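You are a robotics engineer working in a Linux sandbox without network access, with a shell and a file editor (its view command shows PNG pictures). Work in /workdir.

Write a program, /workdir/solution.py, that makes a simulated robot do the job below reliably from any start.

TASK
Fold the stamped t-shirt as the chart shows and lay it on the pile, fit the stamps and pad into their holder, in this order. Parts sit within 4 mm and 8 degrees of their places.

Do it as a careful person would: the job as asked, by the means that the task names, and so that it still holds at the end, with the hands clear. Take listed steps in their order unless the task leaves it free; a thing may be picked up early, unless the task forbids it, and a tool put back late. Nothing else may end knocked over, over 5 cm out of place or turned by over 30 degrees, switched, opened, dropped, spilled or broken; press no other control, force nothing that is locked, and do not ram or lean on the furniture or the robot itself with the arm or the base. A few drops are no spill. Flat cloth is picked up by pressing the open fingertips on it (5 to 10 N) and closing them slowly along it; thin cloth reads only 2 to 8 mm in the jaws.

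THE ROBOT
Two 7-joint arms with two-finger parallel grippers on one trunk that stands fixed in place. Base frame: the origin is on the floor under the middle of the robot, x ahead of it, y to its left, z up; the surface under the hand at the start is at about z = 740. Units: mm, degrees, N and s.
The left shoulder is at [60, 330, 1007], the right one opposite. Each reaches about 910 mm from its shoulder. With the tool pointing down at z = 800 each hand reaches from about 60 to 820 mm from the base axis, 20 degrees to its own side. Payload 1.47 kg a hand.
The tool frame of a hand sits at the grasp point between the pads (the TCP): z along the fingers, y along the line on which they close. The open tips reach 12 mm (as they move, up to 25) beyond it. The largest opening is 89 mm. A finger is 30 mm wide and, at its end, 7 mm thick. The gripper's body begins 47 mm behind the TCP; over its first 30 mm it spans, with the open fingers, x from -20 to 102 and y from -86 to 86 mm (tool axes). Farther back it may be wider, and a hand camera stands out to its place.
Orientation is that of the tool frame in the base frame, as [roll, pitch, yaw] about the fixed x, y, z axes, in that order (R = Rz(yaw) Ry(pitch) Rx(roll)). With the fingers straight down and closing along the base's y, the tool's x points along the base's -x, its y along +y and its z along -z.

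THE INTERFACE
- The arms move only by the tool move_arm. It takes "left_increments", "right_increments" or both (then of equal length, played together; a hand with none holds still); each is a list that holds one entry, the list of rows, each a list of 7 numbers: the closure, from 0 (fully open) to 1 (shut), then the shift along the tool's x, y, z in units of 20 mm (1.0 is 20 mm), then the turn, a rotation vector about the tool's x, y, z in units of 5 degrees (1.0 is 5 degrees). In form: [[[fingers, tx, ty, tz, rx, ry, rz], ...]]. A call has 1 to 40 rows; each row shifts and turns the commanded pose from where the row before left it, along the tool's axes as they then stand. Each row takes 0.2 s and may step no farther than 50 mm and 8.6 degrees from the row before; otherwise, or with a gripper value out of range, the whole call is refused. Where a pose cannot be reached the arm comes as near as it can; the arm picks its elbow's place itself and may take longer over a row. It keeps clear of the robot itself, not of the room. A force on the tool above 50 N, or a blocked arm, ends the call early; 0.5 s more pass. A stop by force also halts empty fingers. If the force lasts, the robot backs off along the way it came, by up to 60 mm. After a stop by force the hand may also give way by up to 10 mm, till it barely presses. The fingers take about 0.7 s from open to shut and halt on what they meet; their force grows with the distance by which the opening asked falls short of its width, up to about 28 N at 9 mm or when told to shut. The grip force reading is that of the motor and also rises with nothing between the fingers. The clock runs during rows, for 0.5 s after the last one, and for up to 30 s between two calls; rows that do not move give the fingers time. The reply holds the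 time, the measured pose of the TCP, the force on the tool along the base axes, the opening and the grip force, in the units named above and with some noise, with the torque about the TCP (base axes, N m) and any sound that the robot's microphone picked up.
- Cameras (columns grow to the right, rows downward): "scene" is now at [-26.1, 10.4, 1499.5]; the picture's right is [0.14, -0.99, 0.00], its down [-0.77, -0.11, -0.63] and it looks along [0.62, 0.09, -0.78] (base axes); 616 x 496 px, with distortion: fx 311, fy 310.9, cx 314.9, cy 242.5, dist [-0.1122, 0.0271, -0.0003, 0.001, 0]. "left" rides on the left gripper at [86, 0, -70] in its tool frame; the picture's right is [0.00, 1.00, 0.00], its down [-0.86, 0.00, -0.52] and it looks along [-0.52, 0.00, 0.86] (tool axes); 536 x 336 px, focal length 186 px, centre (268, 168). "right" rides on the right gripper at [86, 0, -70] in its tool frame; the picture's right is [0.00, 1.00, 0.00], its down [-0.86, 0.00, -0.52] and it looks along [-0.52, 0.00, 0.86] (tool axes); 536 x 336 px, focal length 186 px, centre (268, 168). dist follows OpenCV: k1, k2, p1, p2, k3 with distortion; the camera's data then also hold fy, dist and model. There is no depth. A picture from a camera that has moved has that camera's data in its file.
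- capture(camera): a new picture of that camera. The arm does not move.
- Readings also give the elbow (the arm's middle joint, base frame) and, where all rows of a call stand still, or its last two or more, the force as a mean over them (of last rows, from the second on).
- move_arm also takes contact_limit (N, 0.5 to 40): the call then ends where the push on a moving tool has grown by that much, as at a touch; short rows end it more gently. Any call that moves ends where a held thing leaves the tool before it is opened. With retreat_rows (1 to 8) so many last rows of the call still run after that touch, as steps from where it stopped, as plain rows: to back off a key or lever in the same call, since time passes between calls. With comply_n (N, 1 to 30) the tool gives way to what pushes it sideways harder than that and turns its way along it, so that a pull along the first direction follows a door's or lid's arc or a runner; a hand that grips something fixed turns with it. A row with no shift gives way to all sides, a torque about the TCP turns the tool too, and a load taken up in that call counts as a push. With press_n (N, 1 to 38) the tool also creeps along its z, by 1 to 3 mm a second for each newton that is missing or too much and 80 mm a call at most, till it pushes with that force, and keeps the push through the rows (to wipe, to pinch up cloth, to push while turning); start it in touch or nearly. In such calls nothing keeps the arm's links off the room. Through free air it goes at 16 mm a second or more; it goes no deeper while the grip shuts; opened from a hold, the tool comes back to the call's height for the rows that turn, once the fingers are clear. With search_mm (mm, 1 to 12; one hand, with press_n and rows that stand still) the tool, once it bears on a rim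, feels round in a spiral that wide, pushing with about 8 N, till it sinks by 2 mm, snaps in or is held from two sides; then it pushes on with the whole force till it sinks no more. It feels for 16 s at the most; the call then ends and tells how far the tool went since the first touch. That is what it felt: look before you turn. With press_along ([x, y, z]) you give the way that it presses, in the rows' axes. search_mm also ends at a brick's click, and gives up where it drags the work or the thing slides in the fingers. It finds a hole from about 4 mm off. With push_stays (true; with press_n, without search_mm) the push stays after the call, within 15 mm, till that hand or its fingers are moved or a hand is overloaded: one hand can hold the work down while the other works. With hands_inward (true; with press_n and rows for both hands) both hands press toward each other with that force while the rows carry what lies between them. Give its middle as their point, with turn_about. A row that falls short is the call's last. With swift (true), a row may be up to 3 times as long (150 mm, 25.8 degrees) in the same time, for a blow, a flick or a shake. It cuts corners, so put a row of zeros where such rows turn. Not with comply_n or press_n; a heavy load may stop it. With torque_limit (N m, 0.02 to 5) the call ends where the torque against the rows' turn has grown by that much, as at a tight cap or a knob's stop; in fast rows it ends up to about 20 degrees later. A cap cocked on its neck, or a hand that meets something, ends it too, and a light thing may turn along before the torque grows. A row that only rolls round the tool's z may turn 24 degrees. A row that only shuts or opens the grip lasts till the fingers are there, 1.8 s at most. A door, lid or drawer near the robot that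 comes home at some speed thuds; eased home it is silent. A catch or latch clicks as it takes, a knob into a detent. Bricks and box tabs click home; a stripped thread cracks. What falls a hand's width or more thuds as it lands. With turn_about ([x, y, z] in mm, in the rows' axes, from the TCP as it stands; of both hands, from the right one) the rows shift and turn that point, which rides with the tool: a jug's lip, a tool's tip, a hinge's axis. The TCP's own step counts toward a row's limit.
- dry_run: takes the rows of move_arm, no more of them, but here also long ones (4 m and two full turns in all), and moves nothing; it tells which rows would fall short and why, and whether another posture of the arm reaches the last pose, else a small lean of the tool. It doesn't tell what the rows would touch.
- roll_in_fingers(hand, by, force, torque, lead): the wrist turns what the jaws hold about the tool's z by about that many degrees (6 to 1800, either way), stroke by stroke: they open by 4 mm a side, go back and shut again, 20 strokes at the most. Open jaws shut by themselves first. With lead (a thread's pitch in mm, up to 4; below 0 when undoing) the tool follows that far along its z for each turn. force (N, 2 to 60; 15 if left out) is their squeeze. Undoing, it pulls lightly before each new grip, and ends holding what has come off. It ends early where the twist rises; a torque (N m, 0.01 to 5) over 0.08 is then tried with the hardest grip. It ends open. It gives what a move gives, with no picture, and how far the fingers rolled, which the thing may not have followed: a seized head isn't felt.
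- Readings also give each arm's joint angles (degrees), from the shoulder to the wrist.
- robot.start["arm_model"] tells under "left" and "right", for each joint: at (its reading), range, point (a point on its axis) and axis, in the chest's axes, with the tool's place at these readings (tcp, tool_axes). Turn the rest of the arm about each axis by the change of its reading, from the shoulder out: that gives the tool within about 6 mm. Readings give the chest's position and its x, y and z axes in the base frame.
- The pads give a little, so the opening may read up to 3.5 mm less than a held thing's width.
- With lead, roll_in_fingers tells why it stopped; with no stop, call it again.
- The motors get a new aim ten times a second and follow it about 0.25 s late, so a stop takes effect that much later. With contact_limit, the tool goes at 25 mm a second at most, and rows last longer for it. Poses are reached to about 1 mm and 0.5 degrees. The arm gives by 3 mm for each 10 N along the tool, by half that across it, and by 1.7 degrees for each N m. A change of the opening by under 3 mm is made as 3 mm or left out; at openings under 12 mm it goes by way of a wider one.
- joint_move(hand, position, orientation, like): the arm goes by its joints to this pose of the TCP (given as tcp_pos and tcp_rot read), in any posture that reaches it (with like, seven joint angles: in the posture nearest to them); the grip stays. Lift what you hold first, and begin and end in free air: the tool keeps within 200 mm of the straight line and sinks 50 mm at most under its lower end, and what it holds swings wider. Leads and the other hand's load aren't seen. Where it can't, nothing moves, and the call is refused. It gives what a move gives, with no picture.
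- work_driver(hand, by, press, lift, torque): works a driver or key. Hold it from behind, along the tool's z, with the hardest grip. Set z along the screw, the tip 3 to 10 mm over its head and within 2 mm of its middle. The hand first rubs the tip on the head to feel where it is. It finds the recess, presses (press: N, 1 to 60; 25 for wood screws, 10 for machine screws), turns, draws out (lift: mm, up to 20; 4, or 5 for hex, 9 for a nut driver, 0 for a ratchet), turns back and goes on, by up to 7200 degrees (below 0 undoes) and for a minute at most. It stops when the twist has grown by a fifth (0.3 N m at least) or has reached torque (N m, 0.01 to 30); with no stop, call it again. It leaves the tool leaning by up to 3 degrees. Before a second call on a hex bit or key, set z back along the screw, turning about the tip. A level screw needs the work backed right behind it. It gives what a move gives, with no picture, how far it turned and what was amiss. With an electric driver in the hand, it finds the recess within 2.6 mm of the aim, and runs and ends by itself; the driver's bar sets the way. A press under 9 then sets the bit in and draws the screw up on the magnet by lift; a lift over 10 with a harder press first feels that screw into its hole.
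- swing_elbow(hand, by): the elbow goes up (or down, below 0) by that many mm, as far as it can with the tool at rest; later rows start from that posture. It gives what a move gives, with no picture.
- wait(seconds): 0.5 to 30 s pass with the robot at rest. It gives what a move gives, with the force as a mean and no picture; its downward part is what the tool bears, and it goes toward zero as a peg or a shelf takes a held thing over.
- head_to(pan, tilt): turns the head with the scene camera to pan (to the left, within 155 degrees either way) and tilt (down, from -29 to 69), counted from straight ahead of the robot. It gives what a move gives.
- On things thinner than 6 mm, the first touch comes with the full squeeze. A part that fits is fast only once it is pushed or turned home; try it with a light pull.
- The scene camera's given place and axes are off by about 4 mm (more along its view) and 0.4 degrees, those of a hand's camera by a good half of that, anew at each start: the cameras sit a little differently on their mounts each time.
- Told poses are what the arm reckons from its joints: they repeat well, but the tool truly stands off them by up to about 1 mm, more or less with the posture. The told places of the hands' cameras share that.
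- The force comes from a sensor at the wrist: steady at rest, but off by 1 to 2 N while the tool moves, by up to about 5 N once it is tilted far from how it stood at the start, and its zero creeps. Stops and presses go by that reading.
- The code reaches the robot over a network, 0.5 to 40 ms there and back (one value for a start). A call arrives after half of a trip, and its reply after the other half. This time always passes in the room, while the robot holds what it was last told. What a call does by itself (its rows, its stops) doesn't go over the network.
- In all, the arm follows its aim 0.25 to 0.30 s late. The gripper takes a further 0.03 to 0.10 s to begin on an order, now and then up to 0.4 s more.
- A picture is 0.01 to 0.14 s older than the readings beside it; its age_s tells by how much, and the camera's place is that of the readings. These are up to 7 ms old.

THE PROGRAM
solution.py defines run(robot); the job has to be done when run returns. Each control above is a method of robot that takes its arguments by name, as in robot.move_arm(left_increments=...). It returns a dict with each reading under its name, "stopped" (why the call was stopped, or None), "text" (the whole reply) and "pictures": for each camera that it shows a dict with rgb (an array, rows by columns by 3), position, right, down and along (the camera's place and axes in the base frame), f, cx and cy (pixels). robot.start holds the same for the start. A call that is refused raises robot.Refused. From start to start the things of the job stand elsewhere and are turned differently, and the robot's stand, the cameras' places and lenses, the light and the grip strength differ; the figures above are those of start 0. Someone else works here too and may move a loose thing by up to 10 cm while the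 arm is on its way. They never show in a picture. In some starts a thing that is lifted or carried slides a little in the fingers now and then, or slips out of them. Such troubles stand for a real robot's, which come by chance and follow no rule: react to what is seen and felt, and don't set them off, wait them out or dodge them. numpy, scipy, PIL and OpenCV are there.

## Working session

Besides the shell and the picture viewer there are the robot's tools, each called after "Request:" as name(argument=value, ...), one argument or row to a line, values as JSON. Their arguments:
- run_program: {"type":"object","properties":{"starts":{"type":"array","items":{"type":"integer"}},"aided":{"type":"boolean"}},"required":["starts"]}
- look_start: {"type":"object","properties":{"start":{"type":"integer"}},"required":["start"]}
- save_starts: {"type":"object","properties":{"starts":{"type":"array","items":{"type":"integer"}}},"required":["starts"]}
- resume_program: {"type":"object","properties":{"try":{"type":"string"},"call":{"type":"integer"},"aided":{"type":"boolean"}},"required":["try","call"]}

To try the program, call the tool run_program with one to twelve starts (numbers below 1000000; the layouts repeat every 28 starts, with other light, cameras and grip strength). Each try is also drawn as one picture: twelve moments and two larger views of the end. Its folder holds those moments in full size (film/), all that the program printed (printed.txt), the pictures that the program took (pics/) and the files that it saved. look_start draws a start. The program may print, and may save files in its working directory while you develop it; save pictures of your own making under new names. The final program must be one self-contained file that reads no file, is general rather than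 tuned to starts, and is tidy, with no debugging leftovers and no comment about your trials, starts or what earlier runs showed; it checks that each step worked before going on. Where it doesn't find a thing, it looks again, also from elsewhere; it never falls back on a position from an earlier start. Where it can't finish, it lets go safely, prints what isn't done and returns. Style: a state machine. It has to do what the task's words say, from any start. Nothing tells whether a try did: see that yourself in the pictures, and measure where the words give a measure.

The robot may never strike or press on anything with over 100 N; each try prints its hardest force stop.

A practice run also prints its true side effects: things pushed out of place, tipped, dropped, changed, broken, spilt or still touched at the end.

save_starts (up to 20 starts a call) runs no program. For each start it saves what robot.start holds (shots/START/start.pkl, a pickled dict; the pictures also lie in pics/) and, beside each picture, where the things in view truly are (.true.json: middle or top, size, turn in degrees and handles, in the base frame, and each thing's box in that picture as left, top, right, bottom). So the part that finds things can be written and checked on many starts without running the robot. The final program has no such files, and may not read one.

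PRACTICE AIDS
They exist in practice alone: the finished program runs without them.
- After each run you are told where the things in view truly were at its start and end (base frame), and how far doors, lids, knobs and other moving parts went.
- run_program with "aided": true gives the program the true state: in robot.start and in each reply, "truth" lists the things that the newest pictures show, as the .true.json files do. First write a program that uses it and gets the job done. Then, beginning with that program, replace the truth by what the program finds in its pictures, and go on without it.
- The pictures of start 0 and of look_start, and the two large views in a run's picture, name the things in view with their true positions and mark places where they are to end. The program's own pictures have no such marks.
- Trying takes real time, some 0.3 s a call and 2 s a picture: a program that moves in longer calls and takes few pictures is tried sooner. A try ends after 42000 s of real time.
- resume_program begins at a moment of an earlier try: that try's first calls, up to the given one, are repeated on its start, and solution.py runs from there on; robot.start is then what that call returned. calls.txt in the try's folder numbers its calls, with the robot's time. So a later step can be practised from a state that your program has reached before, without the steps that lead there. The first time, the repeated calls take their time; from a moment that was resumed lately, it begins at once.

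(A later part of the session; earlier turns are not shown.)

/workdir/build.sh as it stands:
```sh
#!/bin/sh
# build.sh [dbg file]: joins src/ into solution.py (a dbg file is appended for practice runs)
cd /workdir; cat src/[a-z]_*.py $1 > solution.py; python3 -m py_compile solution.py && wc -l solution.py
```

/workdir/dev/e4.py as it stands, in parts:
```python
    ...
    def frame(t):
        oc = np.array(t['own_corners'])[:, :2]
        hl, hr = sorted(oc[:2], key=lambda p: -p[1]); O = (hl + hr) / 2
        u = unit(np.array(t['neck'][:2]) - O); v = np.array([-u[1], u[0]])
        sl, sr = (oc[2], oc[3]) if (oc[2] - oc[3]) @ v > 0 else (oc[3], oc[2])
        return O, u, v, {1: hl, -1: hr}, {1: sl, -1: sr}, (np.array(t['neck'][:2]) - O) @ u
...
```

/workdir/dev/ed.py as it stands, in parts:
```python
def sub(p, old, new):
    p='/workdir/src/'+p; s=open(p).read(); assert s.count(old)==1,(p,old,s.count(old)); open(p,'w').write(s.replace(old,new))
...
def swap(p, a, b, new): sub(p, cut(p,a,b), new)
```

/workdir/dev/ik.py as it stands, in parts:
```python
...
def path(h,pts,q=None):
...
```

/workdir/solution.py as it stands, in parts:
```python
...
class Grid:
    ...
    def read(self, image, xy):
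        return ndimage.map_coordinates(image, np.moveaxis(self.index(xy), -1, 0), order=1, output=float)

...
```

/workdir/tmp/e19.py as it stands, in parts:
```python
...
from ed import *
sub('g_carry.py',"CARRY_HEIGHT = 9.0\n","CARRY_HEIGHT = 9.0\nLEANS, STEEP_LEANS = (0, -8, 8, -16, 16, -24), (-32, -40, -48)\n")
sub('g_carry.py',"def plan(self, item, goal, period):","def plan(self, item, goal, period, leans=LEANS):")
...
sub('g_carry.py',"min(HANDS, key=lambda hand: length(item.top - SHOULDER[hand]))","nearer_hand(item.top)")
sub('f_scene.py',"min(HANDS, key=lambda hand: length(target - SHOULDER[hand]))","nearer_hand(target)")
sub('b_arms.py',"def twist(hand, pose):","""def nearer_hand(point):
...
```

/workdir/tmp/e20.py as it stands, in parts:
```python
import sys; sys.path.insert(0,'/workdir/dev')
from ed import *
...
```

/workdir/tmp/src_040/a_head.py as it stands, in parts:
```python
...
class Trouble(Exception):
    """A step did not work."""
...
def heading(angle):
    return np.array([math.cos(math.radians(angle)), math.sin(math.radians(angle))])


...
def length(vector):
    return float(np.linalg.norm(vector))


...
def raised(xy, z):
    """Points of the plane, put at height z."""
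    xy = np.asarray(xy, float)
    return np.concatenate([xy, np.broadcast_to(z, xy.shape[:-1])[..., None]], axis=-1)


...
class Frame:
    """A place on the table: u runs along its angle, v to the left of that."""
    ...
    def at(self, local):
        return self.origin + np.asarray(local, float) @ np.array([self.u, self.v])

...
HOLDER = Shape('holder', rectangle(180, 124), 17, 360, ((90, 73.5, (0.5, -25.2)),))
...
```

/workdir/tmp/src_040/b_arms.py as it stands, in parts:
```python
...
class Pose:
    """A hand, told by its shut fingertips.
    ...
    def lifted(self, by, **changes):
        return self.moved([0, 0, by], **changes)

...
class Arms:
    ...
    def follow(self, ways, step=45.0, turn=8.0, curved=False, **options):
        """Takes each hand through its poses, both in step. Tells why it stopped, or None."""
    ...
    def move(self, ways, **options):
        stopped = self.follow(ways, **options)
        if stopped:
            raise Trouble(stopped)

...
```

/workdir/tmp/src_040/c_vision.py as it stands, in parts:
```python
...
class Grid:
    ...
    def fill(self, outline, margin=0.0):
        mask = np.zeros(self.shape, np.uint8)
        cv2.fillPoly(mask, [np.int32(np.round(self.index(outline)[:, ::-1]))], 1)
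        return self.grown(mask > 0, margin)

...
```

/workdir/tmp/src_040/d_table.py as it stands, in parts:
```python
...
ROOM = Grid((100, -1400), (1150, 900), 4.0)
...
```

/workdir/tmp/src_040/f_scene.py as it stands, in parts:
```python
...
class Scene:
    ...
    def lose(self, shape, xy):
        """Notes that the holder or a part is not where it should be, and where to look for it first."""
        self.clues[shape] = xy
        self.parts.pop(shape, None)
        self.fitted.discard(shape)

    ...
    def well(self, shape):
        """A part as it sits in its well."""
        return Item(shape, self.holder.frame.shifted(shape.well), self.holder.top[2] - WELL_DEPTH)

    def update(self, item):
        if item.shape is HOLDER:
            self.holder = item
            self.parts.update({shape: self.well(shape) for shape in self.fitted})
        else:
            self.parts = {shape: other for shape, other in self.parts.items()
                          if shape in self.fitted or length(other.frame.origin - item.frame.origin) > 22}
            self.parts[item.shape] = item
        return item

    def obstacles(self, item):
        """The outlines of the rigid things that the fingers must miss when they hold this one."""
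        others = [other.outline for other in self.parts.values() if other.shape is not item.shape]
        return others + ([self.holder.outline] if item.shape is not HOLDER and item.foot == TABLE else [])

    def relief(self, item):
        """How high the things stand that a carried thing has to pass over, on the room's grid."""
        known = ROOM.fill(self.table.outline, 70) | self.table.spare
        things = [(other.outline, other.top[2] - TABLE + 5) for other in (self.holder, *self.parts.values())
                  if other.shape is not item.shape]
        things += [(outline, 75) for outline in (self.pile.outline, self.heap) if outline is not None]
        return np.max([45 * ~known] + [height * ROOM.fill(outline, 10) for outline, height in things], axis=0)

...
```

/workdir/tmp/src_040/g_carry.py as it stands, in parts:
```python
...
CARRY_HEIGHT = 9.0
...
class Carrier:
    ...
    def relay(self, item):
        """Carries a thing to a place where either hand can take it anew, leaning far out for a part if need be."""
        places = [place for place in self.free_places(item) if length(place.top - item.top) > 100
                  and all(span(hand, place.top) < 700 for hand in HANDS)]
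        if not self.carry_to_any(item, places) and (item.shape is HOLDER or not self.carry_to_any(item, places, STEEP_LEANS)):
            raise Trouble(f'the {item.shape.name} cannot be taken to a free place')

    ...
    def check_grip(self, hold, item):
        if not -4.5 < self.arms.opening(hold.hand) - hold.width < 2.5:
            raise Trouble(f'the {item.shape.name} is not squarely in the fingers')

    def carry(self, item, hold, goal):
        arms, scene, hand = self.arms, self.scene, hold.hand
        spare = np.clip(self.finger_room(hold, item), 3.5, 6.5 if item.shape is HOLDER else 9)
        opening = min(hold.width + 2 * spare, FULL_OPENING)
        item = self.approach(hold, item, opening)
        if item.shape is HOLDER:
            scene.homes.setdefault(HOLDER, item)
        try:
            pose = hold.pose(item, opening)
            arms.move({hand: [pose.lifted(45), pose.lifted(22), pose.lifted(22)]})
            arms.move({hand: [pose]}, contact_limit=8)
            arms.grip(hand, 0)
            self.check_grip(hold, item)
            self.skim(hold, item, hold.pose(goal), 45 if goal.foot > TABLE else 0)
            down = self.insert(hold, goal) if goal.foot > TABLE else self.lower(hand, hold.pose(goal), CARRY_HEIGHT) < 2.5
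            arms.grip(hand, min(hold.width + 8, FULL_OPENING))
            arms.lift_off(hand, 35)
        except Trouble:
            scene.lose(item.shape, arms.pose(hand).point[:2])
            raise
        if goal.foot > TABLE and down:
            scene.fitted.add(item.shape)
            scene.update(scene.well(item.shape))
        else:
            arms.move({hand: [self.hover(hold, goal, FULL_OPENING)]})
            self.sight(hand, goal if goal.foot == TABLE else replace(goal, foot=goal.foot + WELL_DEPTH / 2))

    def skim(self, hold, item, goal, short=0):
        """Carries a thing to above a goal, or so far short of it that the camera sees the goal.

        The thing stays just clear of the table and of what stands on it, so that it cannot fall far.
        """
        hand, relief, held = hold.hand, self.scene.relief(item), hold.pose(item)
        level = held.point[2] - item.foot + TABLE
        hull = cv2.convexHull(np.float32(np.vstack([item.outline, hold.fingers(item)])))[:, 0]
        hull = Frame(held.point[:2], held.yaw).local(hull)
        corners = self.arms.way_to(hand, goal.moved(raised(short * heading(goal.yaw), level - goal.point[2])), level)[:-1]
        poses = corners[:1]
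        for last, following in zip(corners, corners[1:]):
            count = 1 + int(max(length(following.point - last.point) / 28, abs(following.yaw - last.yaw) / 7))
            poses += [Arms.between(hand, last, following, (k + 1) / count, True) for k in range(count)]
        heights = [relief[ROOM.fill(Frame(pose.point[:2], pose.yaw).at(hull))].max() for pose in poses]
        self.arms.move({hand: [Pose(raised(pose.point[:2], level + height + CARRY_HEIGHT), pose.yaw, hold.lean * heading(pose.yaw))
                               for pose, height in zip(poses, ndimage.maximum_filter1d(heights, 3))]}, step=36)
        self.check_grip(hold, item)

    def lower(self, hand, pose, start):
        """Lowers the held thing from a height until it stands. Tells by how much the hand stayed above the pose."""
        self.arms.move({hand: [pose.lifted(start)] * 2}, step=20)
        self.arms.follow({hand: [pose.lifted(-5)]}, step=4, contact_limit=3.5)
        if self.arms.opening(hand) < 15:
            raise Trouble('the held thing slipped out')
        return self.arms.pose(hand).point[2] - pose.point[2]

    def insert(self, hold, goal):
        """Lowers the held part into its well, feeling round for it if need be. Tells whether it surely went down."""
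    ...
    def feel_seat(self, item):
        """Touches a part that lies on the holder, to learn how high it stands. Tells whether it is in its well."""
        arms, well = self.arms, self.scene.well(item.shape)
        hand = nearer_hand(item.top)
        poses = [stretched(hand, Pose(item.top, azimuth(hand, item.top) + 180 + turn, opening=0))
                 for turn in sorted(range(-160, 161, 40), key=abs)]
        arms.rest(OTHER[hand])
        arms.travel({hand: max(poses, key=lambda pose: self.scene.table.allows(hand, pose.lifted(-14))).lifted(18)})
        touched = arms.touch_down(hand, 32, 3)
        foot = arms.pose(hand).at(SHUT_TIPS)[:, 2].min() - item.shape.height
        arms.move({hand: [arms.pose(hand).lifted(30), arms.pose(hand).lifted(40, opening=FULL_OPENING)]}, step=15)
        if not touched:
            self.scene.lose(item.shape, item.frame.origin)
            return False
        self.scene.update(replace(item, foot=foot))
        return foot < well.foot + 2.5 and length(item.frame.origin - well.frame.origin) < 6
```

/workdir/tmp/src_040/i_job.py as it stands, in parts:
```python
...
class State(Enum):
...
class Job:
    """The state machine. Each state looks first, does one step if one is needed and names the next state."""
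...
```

```bash
cd /workdir; cat > tmp/e21.py <<'E'
import sys; sys.path.insert(0,'/workdir/dev')
from ed import *
sub('g_carry.py',"""        The thing stays just clear of the table and of what stands on it, so that it cannot fall far.
""","""        The thing stays just clear of the table and of what stands on it, so that it cannot fall far.
        Over other things, and on the way down from them, the hand goes slowly and stops at a touch.
""")
swap('g_carry.py',"        heights = [relief[","        self.check_grip(hold, item)\n\n    def lower","""        heights = ndimage.maximum_filter1d([relief[ROOM.fill(Frame(pose.point[:2], pose.yaw).at(hull))].max()
                                            for pose in poses], 3)
        way = [Pose(raised(pose.point[:2], level + height + CARRY_HEIGHT), pose.yaw, hold.lean * heading(pose.yaw))
               for pose, height in zip(poses, heights)]
        for wary, leg in itertools.groupby(range(len(way)), key=lambda k: heights[max(k - 1, 0):k + 1].any()):
            self.arms.move({hand: [way[k] for k in leg]}, step=36, **({'contact_limit': 6} if wary else {}))
""")
sub('g_carry.py',"""        self.arms.move({hand: [pose.lifted(start)] * 2}, step=20)
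        self.arms.follow({hand: [pose.lifted(-5)]}, step=4, contact_limit=3.5)
""","""        if not self.arms.follow({hand: [pose.lifted(start)] * 2}, step=20, contact_limit=6):
            self.arms.follow({hand: [pose.lifted(-5)]}, step=4, contact_limit=3.5)
""")
sub('g_carry.py',"""            raise Trouble(f'the {item.shape.name} cannot be taken""","""            self.scene.lose(item.shape, item.frame.origin)
            raise Trouble(f'the {item.shape.name} cannot be taken""")
swap('f_scene.py',"    def update(self, item):","    def obstacles(",'''    def update(self, item):
        """Notes where a thing is. A loose part that was thought to be where another part now is, is forgotten."""
        if item.shape is HOLDER:
            self.holder = item
            for shape in self.fitted:
                self.update(self.well(shape))
        else:
            self.parts = {shape: other for shape, other in self.parts.items()
                          if shape in self.fitted or length(other.frame.origin - item.frame.origin) > 22}
            self.parts[item.shape] = item
        return item

''')
E
python3 tmp/e21.py
cat > dev/x6.py <<'E'

MOST = {'FIT': 10}; STOP = ('FEEL',)
_clear = Job.clear
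def clear(self):
    s = _clear(self)
    return State.RETURN_HOLDER if s is State.OPEN_OUT else s
Job.clear = clear
E
./build.sh "dev/log.py dev/x6.py"; awk 'length>128' src/*
```

```text
2267 solution.py
```

Request:
run_program(
  starts=[596,598,597],
)

```text
start 596: the program ran to its end; ended at 290 s after 155 calls; force stops 0; side effects: none; picture: runs/041_start596/film.png
truly, at the start (base frame, mm): stamped t-shirt middle [400.0, -165.0, 766.0], its own corners (two of the hem, then the upper outer ends) [[414.0, -178.0, 741.0], [405.0, -112.0, 741.0], [399.0, -71.0, 745.0], [433.0, -259.0, 741.0]], the middle of its top edge [445.0, -59.0, 741.0], 24% lying open; stamp holder middle [535.0, 186.0, 748.0], turned -7.0 degrees; round fabric stamp middle [249.0, 329.0, 754.0], turned 128.0 degrees; square fabric stamp middle [343.0, 180.0, 754.0], turned -28.0 degrees; hexagon fabric stamp middle [523.0, 335.0, 754.0], turned 158.0 degrees; oblong fabric stamp middle [351.0, 30.0, 754.0], turned -44.0 degrees; fabric ink pad middle [342.0, 323.0, 751.0], turned 12.0 degrees; folding chart middle [743.0, -141.0, 873.0], turned -91.0 degrees
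truly, at the end (base frame, mm): stamped t-shirt middle [400.0, -165.0, 766.0], its own corners (two of the hem, then the upper outer ends) [[414.0, -178.0, 741.0], [405.0, -112.0, 741.0], [399.0, -71.0, 745.0], [433.0, -259.0, 741.0]], the middle of its top edge [445.0, -59.0, 741.0], 24% lying open; stamp holder middle [534.0, 183.0, 748.0], turned -7.0 degrees; round fabric stamp middle [480.0, 220.0, 762.0], turned 34.0 degrees; square fabric stamp middle [538.0, 213.0, 762.0], turned -7.0 degrees; hexagon fabric stamp middle [473.0, 161.0, 762.0], turned 113.0 degrees; oblong fabric stamp middle [530.0, 155.0, 762.0], turned -7.0 degrees; fabric ink pad middle [590.0, 176.0, 759.0], turned -7.0 degrees; folding chart middle [743.0, -141.0, 873.0], turned -91.0 degrees; folded t-shirt middle [533.0, -526.0, 771.0], turned -117.0 degrees; folded t-shirt middle [542.0, -522.0, 750.0], turned -119.0 degrees

start 598: the program ran to its end; ended at 349 s after 186 calls; force stops 0; side effects: none; picture: runs/041_start598/film.png
truly, at the start (base frame, mm): stamped t-shirt middle [540.0, -232.0, 766.0], its own corners (two of the hem, then the upper outer ends) [[556.0, -242.0, 741.0], [534.0, -179.0, 741.0], [519.0, -139.0, 745.0], [592.0, -316.0, 741.0]], the middle of its top edge [561.0, -119.0, 741.0], 24% lying open; stamp holder middle [657.0, 71.0, 748.0], turned 13.0 degrees; round fabric stamp middle [517.0, 329.0, 754.0], turned 156.0 degrees; square fabric stamp middle [512.0, 197.0, 754.0], turned -41.0 degrees; hexagon fabric stamp middle [361.0, -44.0, 754.0], turned 144.0 degrees; oblong fabric stamp middle [509.0, 44.0, 754.0], turned 112.0 degrees; fabric ink pad middle [397.0, 216.0, 751.0], turned -108.0 degrees
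truly, at the end (base frame, mm): stamped t-shirt middle [540.0, -232.0, 766.0], its own corners (two of the hem, then the upper outer ends) [[556.0, -242.0, 741.0], [534.0, -179.0, 741.0], [519.0, -139.0, 745.0], [592.0, -316.0, 741.0]], the middle of its top edge [561.0, -119.0, 741.0], 24% lying open; stamp holder middle [660.0, 71.0, 748.0], turned 13.0 degrees; round fabric stamp middle [597.0, 88.0, 762.0], turned 141.0 degrees; square fabric stamp middle [653.0, 102.0, 762.0], turned -76.0 degrees; hexagon fabric stamp middle [611.0, 30.0, 762.0], turned 134.0 degrees; oblong fabric stamp middle [667.0, 45.0, 762.0], turned 13.0 degrees; fabric ink pad middle [715.0, 84.0, 759.0], turned -167.0 degrees; folding chart middle [881.0, -202.0, 873.0], turned -90.0 degrees; folded t-shirt middle [535.0, -654.0, 771.0], turned -117.0 degrees; folded t-shirt middle [544.0, -650.0, 750.0], turned -120.0 degrees

start 597: the program ran to its end; ended at 317 s after 185 calls; force stops 0; side effects: none; picture: runs/041_start597/film.png
truly, at the start (base frame, mm): stamped t-shirt middle [598.0, -203.0, 766.0], its own corners (two of the hem, then the upper outer ends) [[616.0, -208.0, 741.0], [576.0, -154.0, 741.0], [550.0, -121.0, 745.0], [672.0, -269.0, 741.0]], the middle of its top edge [584.0, -89.0, 741.0], 24% lying open; stamp holder middle [700.0, 128.0, 748.0], turned 4.0 degrees; round fabric stamp middle [527.0, 100.0, 754.0], turned 17.0 degrees; square fabric stamp middle [356.0, 184.0, 754.0], turned -136.0 degrees; hexagon fabric stamp middle [444.0, 101.0, 754.0], turned 38.0 degrees; oblong fabric stamp middle [466.0, 297.0, 754.0], turned 171.0 degrees; fabric ink pad middle [490.0, 431.0, 751.0], turned 17.0 degrees
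truly, at the end (base frame, mm): stamped t-shirt middle [598.0, -203.0, 766.0], its own corners (two of the hem, then the upper outer ends) [[616.0, -208.0, 741.0], [576.0, -154.0, 741.0], [550.0, -121.0, 745.0], [672.0, -269.0, 741.0]], the middle of its top edge [584.0, -89.0, 741.0], 24% lying open; stamp holder middle [700.0, 128.0, 748.0], turned 4.0 degrees; round fabric stamp middle [640.0, 155.0, 762.0], turned -5.0 degrees; square fabric stamp middle [698.0, 159.0, 762.0], turned -176.0 degrees; hexagon fabric stamp middle [643.0, 96.0, 762.0], turned 4.0 degrees; oblong fabric stamp middle [701.0, 101.0, 762.0], turned -176.0 degrees; fabric ink pad middle [756.0, 133.0, 759.0], turned 4.0 degrees; folded t-shirt middle [524.0, -556.0, 771.0], turned -60.0 degrees; folded t-shirt middle [530.0, -551.0, 750.0], turned -63.0 degrees; folding chart middle [838.0, -279.0, 873.0], turned -101.0 degrees
Trying to fit the stamps and the pad: stopped in row 9 (left hand): the held thing left the tool; the commanded pose is now the measured one
```

```bash
cd /workdir; for s in 596 598 597; do echo == $s; grep -h 'Trace\|Error\|TROUBLE\|feel_seat (\|skim.*STOP\|END' runs/041_start$s/log.txt | cut -c1-170 | uniq | head -14; grep '\.\. lower' runs/041_start$s/log.txt | awk '{printf "%s ", $3}'; echo; done
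```

```text
== 596
== END t 289.6 real 952
0.1 0.6 0.5 0.6 0.5 8.7 -0.3 -0.1 -0.6 
== 598
== END t 348.9 real 1113
0.2 0.4 -0.5 -0.6 -0.2 0.6 0.3 0.0 0.5 2.5 -0.4 
== 597
116 skim<carry<bring<fit 9 t200 R609 l[637, 288, 789] j[3, -4, 17] o17.9 F[-1, 1, 5] STOP stopped in row 9 (left hand): the held thing left the tool; the commanded pose i
!! TROUBLE stopped in row 9 (left hand): the held thing left the tool; the commanded pose is now the measured one
== END t 317.4 real 988
-0.0 -0.2 -0.5 0.0 -0.1 0.3 -0.4 0.2 0.6 0.8 
```

```bash
cd /workdir && ./build.sh && wc -l solution.py && python -c "import ast;ast.parse(open('solution.py').read())" && grep -n "open(\|pickle\|truth" solution.py | head
```

```text
2151 solution.py
2151 solution.py
```

```bash
cd /workdir && cp -r src tmp/src_042 && python - <<'E'
import importlib.util
s=importlib.util.spec_from_file_location('s','solution.py');m=importlib.util.module_from_spec(s);s.loader.exec_module(m);print(m.run)
E
md5sum solution.py
```

```text
<function run at 0x7f172da0eb60>
246fc17f5de05a9271556ed370cdc3d9  solution.py
```

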